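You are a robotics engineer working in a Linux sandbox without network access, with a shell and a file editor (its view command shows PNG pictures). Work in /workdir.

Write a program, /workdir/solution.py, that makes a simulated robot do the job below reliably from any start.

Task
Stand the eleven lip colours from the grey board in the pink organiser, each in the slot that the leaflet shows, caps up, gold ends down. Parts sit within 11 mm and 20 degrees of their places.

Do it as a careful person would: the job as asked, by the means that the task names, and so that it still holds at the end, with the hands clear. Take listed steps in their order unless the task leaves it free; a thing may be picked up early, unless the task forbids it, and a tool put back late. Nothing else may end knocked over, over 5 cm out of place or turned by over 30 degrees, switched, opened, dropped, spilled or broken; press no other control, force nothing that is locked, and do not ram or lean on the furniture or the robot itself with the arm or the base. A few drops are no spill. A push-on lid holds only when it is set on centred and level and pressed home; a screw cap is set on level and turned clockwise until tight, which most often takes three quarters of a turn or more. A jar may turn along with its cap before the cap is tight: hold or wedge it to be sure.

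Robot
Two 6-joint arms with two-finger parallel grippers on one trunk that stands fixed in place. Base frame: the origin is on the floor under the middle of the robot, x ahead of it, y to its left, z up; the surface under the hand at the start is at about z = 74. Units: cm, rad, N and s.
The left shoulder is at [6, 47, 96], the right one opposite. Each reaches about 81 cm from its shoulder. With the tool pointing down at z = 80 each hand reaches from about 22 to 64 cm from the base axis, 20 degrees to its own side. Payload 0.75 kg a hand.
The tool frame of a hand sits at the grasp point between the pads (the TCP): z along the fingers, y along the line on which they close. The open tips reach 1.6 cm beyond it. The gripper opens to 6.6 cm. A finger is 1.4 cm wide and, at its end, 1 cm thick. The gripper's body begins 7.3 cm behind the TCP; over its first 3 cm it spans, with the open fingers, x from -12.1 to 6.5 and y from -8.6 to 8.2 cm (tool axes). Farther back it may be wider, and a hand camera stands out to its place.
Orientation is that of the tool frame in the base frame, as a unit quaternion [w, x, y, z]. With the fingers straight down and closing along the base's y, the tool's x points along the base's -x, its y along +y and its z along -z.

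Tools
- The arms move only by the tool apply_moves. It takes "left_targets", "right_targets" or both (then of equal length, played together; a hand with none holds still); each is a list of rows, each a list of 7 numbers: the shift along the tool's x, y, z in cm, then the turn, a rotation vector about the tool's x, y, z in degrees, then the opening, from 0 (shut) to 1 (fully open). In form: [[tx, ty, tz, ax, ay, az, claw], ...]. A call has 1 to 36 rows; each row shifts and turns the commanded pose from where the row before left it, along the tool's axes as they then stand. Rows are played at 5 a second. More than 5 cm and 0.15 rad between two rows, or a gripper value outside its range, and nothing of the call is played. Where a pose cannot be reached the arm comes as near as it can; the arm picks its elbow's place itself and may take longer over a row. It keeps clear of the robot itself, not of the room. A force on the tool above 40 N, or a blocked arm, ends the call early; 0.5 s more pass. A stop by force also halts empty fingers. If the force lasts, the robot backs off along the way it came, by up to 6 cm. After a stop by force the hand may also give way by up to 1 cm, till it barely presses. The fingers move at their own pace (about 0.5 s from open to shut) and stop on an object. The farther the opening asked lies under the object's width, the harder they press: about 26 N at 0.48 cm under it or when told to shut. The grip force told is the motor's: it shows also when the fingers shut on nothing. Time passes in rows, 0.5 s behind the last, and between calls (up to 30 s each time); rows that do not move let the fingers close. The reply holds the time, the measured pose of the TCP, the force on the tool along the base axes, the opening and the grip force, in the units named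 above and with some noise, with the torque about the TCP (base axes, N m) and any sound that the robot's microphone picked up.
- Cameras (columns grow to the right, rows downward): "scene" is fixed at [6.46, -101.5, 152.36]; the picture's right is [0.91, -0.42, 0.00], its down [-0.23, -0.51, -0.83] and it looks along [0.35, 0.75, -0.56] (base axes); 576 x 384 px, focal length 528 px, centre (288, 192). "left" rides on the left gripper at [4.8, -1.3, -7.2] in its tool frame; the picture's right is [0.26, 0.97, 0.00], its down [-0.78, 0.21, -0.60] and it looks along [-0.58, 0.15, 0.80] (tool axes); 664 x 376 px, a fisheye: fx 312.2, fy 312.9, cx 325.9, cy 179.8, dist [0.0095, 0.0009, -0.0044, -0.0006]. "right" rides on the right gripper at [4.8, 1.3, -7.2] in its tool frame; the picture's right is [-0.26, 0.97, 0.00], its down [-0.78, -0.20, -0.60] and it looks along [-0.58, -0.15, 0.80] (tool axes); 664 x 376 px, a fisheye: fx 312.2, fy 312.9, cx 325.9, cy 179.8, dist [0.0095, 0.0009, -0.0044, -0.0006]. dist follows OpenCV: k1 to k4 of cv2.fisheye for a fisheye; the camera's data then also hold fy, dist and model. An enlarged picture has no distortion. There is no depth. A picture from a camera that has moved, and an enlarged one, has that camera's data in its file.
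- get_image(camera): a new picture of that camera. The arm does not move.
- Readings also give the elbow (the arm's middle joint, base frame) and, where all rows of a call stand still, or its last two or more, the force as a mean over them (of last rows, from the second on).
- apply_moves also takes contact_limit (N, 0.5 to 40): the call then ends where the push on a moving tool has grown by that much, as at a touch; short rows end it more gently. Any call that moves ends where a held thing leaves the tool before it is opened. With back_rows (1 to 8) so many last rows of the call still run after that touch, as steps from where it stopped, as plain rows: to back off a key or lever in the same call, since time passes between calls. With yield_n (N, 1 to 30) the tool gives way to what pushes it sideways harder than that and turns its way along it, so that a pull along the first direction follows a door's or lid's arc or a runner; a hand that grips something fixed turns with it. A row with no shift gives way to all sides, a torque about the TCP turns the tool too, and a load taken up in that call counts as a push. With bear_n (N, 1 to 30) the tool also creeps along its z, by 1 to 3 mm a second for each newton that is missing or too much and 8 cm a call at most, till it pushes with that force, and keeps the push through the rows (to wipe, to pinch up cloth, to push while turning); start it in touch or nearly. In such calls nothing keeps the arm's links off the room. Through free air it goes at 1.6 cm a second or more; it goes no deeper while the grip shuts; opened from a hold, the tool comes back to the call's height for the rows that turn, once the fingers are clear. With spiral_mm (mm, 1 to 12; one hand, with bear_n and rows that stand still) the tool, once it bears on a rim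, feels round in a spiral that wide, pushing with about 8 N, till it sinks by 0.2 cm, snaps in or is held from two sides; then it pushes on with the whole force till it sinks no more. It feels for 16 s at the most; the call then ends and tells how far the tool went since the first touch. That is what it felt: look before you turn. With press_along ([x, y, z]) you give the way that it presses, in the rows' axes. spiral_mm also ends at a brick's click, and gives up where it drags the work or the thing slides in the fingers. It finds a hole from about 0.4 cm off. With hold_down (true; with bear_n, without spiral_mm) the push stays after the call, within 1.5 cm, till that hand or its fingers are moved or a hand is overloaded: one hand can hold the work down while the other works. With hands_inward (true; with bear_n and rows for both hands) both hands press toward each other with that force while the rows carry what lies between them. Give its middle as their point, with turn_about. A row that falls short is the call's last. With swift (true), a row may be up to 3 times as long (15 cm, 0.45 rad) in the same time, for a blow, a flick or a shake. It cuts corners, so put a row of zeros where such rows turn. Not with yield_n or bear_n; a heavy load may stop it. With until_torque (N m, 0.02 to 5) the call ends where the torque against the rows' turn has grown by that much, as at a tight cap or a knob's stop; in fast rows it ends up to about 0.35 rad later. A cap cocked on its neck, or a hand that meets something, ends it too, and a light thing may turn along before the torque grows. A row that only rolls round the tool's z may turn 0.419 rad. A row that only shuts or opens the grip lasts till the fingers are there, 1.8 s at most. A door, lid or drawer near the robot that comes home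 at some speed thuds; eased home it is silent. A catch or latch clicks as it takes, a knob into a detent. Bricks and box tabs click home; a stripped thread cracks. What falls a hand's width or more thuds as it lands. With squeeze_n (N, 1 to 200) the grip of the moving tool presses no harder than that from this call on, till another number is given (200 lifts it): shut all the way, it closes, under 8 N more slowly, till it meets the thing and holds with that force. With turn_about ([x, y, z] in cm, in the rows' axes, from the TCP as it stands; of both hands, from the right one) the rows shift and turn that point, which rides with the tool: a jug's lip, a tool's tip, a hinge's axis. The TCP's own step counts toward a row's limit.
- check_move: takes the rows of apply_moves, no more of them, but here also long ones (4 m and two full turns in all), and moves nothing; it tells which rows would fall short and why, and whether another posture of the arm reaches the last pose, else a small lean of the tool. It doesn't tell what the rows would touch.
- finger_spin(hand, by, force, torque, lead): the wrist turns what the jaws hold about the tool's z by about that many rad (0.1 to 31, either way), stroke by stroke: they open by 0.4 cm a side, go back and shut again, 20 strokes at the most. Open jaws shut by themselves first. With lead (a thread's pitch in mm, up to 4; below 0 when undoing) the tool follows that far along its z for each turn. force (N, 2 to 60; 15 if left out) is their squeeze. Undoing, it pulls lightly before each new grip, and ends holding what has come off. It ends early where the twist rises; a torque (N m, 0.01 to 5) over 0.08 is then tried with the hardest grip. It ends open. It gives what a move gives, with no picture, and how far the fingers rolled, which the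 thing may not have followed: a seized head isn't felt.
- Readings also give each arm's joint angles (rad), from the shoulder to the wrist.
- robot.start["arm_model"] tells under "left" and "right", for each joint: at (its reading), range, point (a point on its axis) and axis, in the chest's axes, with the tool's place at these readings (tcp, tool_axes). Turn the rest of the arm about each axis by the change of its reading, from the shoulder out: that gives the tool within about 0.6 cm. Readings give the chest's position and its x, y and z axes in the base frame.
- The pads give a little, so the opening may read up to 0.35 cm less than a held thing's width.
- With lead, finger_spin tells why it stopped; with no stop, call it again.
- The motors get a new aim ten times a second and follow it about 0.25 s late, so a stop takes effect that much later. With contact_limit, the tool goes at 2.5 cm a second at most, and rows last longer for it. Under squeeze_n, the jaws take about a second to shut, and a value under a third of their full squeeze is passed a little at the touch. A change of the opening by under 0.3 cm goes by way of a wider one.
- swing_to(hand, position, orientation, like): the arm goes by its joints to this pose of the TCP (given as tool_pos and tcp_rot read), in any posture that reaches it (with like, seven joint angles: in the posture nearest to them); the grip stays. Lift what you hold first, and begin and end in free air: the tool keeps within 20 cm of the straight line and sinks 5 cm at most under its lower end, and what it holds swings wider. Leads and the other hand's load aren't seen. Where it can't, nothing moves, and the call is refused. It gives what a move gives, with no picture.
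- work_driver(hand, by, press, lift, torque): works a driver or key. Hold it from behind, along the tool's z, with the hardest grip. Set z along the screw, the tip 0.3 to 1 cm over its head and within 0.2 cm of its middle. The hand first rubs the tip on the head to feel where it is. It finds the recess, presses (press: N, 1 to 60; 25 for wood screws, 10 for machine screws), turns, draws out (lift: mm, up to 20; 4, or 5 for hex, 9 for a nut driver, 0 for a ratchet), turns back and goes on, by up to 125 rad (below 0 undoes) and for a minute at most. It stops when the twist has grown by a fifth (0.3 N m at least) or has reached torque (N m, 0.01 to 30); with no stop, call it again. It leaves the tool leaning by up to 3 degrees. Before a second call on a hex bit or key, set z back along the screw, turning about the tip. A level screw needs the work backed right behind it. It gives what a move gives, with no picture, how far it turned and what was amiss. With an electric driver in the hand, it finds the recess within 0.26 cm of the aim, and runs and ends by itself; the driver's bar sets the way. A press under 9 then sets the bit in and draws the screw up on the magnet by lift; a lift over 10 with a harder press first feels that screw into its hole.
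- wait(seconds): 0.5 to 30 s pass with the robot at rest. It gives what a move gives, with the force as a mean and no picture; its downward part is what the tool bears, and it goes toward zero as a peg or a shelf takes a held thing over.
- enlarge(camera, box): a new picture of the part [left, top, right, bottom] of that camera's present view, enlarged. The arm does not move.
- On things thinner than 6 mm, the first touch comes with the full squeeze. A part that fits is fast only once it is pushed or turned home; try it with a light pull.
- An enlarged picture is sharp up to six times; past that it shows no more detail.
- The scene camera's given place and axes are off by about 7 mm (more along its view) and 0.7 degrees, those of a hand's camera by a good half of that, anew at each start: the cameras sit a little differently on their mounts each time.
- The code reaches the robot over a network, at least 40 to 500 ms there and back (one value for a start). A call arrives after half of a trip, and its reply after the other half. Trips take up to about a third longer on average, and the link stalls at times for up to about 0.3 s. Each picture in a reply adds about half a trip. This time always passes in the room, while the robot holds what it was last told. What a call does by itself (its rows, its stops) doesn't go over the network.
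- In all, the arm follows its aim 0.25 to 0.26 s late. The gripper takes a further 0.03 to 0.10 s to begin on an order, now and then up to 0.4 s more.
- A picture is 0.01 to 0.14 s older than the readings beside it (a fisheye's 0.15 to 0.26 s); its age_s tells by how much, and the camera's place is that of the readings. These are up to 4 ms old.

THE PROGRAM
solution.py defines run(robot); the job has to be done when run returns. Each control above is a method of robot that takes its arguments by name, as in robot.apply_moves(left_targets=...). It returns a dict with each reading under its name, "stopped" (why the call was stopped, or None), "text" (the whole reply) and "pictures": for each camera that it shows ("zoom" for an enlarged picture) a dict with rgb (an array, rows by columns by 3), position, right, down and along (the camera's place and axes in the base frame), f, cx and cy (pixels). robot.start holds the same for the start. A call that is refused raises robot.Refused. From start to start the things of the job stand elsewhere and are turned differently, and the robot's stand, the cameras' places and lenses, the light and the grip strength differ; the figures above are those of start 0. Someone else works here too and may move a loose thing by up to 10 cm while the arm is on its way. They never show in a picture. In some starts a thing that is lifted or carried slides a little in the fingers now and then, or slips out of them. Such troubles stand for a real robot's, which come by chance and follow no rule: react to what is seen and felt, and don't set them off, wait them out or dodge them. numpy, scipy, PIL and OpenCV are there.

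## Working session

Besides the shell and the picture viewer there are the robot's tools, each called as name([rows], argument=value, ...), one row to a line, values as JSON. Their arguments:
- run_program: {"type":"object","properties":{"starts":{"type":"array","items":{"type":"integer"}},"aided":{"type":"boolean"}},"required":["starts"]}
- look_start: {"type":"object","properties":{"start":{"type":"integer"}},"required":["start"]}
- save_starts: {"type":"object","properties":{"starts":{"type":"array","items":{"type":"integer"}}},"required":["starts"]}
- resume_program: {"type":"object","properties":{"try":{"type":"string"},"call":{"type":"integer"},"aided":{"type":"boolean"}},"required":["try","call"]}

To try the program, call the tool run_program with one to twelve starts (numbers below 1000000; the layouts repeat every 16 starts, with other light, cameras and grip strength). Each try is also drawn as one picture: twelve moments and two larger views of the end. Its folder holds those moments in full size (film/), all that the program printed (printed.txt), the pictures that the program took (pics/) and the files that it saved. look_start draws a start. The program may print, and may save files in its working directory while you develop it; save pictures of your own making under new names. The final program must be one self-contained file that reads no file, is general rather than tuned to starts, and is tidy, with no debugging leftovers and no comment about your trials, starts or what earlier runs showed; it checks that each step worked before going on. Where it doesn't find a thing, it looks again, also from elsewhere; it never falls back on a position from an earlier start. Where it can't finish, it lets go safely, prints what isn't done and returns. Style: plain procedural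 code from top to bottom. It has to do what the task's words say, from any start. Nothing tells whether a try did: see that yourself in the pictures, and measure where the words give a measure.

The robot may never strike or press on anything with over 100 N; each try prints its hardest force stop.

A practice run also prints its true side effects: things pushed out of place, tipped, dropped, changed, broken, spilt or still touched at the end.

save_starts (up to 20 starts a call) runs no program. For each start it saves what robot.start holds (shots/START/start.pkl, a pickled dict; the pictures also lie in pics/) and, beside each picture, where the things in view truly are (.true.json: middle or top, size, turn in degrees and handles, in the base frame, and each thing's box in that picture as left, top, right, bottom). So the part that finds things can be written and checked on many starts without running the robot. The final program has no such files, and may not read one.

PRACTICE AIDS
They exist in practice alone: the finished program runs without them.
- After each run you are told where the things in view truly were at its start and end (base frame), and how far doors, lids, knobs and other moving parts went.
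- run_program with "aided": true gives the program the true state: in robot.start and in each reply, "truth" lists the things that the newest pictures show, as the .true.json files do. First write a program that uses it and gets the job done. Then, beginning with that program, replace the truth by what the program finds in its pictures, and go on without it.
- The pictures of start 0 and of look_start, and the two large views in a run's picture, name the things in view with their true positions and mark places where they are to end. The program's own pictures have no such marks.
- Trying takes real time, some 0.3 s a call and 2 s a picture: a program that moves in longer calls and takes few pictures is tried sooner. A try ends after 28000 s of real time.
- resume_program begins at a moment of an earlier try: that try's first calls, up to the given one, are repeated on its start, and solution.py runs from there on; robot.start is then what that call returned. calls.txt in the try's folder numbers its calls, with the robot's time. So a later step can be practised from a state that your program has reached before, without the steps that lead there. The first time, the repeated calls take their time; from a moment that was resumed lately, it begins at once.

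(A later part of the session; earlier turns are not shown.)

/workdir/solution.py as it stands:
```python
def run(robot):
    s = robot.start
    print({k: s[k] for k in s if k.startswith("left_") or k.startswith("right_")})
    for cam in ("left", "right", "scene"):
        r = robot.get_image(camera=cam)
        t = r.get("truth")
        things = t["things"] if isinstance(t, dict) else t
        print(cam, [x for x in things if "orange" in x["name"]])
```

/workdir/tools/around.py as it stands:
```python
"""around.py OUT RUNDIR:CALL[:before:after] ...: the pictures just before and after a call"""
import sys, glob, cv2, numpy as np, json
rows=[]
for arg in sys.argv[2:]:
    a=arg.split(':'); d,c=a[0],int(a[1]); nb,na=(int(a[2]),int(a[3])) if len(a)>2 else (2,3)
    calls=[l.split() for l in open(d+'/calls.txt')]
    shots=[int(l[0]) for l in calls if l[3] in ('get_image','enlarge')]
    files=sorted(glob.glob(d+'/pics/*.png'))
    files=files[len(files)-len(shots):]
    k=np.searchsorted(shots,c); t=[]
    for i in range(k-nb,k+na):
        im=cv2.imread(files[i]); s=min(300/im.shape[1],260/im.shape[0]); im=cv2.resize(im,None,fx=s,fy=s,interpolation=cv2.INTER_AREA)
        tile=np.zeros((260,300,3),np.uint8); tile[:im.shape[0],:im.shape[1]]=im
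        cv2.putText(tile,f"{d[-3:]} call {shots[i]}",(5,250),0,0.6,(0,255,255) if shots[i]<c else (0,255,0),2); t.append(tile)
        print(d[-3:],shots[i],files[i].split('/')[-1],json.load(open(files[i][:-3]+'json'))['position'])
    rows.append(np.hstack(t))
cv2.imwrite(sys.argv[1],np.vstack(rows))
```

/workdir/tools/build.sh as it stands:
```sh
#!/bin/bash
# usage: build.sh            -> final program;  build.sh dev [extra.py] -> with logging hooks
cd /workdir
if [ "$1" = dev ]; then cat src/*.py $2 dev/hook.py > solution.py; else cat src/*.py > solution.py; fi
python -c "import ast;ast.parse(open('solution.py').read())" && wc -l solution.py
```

resume_program(try="030_start219", call=225, aided=true)

```text
start 219: the program ran to its end; ended at 490 s after 3 calls; force stops 0; side effects: none; picture: runs/031_start219/film.png
truly, at the start (base frame, cm): pink stepped organiser middle [40.7, 2.3, 77.7], turned -175.0 degrees; red lip gloss middle [46.4, -16.1, 75.7], turned -98.0 degrees; yellow lip gloss middle [61.0, 25.1, 75.7], turned -85.0 degrees; purple lip gloss middle [47.0, 14.1, 75.7], turned 80.0 degrees; green lip gloss middle [59.8, -10.9, 75.7], turned 93.0 degrees; blue lip tint middle [58.8, -22.4, 75.7], turned -102.0 degrees; orange lip tint middle [47.0, 25.9, 75.7], turned -102.0 degrees; pink lip tint middle [61.0, 13.3, 75.7], turned -94.0 degrees; teal lip tint middle [45.5, -10.1, 75.7], turned -81.0 degrees; black lipstick middle [47.4, 19.8, 75.8], turned -87.0 degrees; white lipstick middle [44.6, -22.4, 75.8], turned 76.0 degrees; brown lipstick middle [60.6, 19.1, 75.8], turned 99.0 degrees; grey felt board middle [53.1, 1.6, 74.4], turned -92.0 degrees; lilac t-shirt middle [64.8, 49.8, 78.8]; white washing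 basket middle [62.5, 49.0, 78.5], turned 180.0 degrees
truly, at the end (base frame, cm): pink stepped organiser middle [40.7, 2.4, 77.7], turned -176.0 degrees; red lip gloss middle [45.0, -0.3, 82.9], turned -92.0 degrees; yellow lip gloss middle [42.4, 0.0, 82.9], turned -90.0 degrees; purple lip gloss middle [39.6, -0.5, 82.9], turned -125.0 degrees; green lip gloss middle [36.9, -0.4, 82.9], turned -65.0 degrees; blue lip tint middle [44.8, 2.6, 80.8], turned -175.0 degrees; orange lip tint middle [56.0, 22.7, 75.7], turned -119.0 degrees; pink lip tint middle [61.0, 13.3, 75.7], turned -94.0 degrees; teal lip tint middle [45.5, -10.1, 75.7], turned -81.0 degrees; black lipstick middle [47.4, 19.8, 75.8], turned -87.0 degrees; white lipstick middle [44.6, -22.4, 75.8], turned 76.0 degrees; brown lipstick middle [60.6, 19.1, 75.8], turned 99.0 degrees; grey felt board middle [53.1, 1.6, 74.4], turned -92.0 degrees; white washing basket middle [62.5, 49.0, 78.5], turned 180.0 degrees; lilac t-shirt middle [64.8, 49.8, 78.8]
{'left_tool_pos': [49.42, 25.41, 88.55], 'left_tcp_rot': [-0.092, 0.32, 0.943, 0.007], 'left_wrist_force': [-6.0, 2.5, -0.9], 'left_torque': [-0.03, -0.05, -0.01], 'left_gripper_width': 0.0, 'left_gripper_force': 25.9, 'left_joint angles': [0.457, 0.665, 0.0, 1.166, 0.01, 1.497, -0.199], 'left_elbow': [26.75, 36.34, 116.03], 'right_tool_pos': [22.93, -36.95, 107.26], 'right_tcp_rot': [0.028, -0.27, 0.963, 0.007], 'right_wrist_force': [0.3, 1.2, -0.8], 'right_torque': [-0.02, -0.03, -0.02], 'right_gripper_width': 3.38, 'right_gripper_force': 0.1, 'right_joint angles': [0.538, -0.574, 0.0, 2.053, -0.002, 1.607, -0.009], 'right_elbow': [-3.71, -53.1, 124.42]}
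left [{'name': 'orange lip tint', 'centre': [56.0, 22.7, 75.7], 'size': [1.8, 1.8, 8.8], 'yaw': -119.0, 'tilt': 90, 'foot_top_z': [74.8, 76.6]}]
right [{'name': 'orange lip tint', 'centre': [56.0, 22.7, 75.7], 'size': [1.8, 1.8, 8.8], 'yaw': -119.0, 'tilt': 90, 'foot_top_z': [74.8, 76.6]}]
scene [{'name': 'orange lip tint', 'centre': [56.0, 22.7, 75.7], 'size': [1.8, 1.8, 8.8], 'yaw': -119.0, 'tilt': 90, 'foot_top_z': [74.8, 76.6]}]
```

```bash
cd /workdir && tools/build.sh && cmp solution.py old/final_030.py && cmp solution.py runs/030_start223/solution.py && cmp solution.py runs/029_start200/solution.py && echo "restored, identical"; python -c "import ast;ast.parse(open('solution.py').read())"; grep -n -E "open\(|pickle|truth|import " solution.py; python tools/around.py /tmp/ar.png runs/029_start200:262 runs/029_start200:279 runs/029_start200:320 runs/029_start203:403 runs/029_start205:421 runs/029_start208:152 >/dev/null
```

```text
1876 solution.py
restored, identical
7:import time
9:import cv2
10:import numpy as np
11:from scipy.spatial.transform import Rotation
```

View /tmp/ar.png

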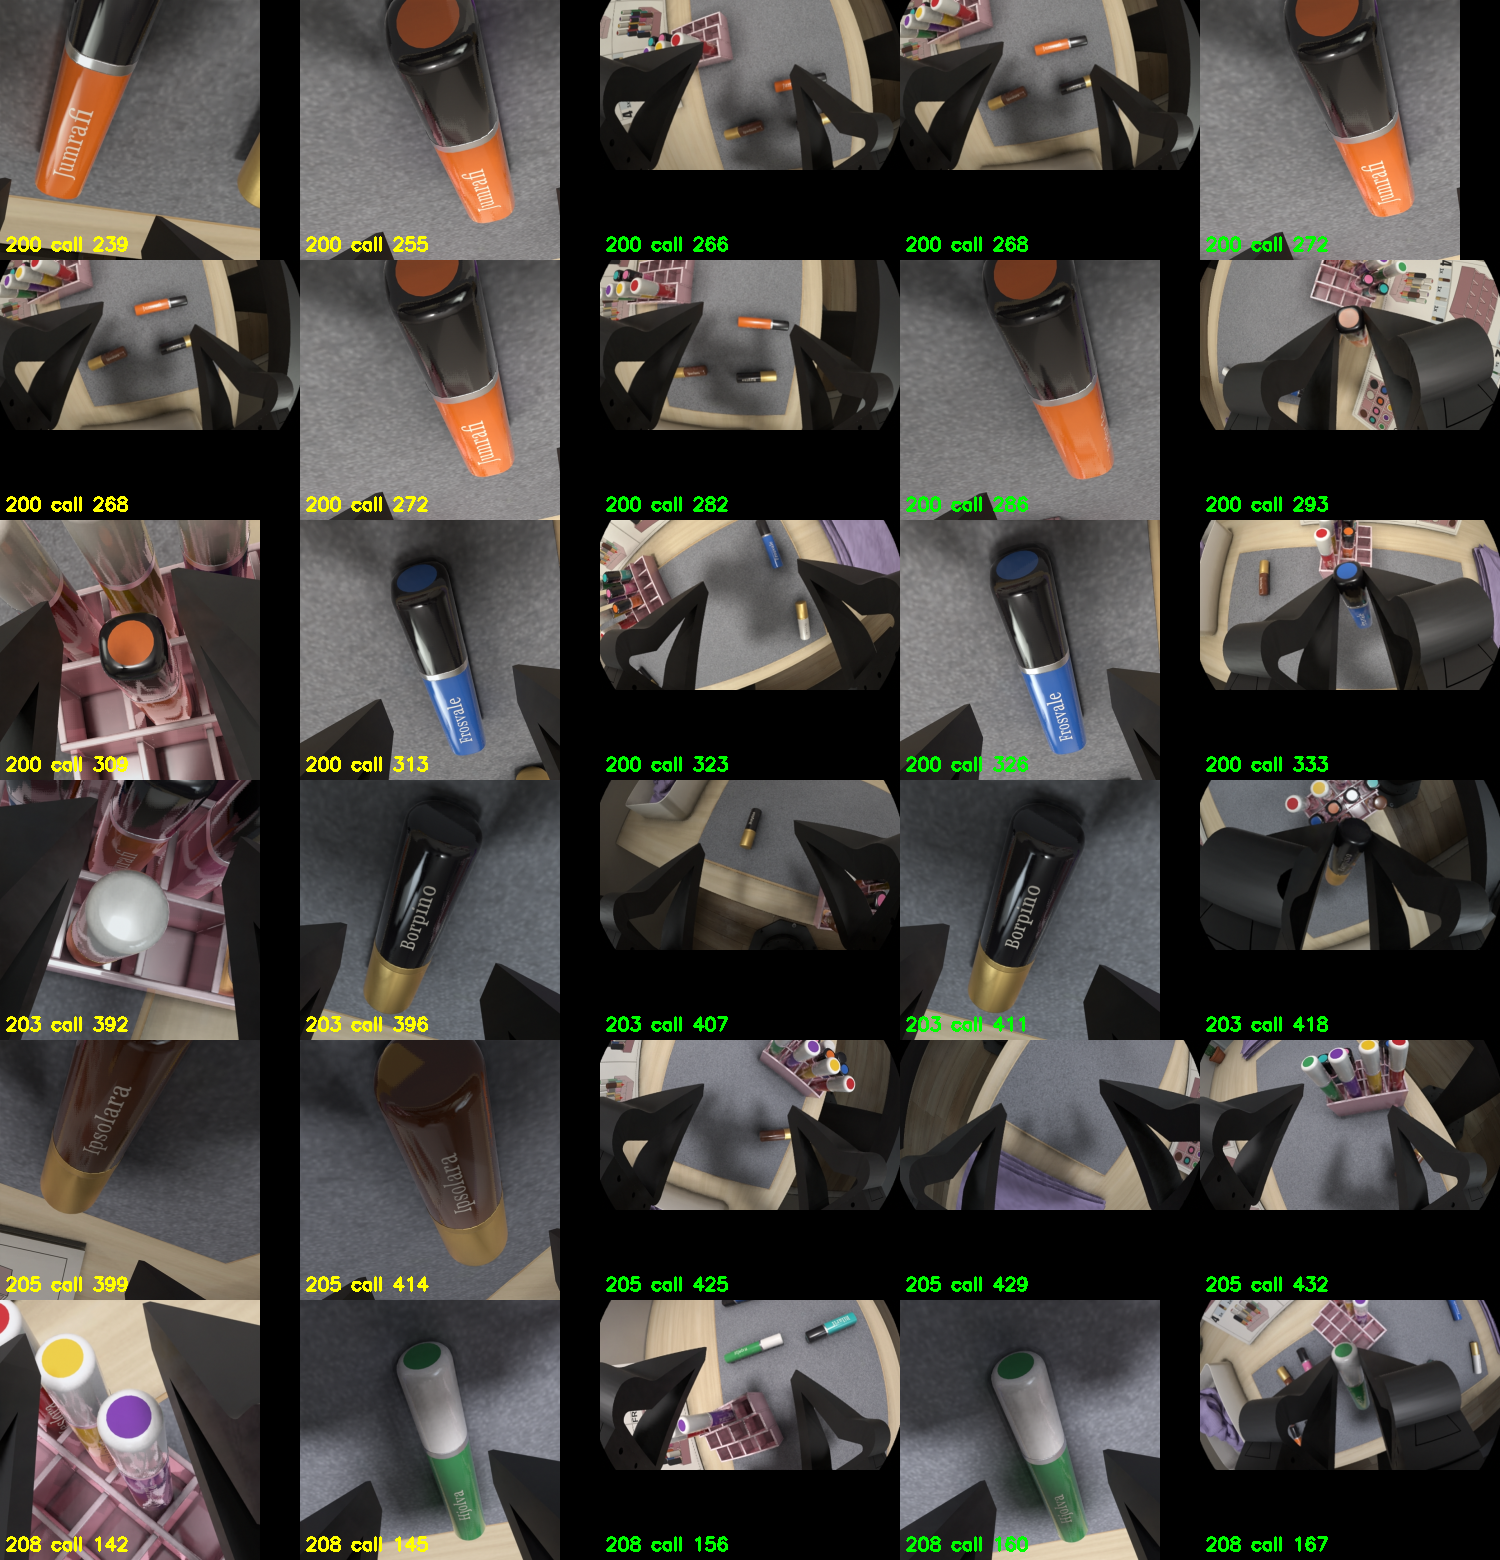

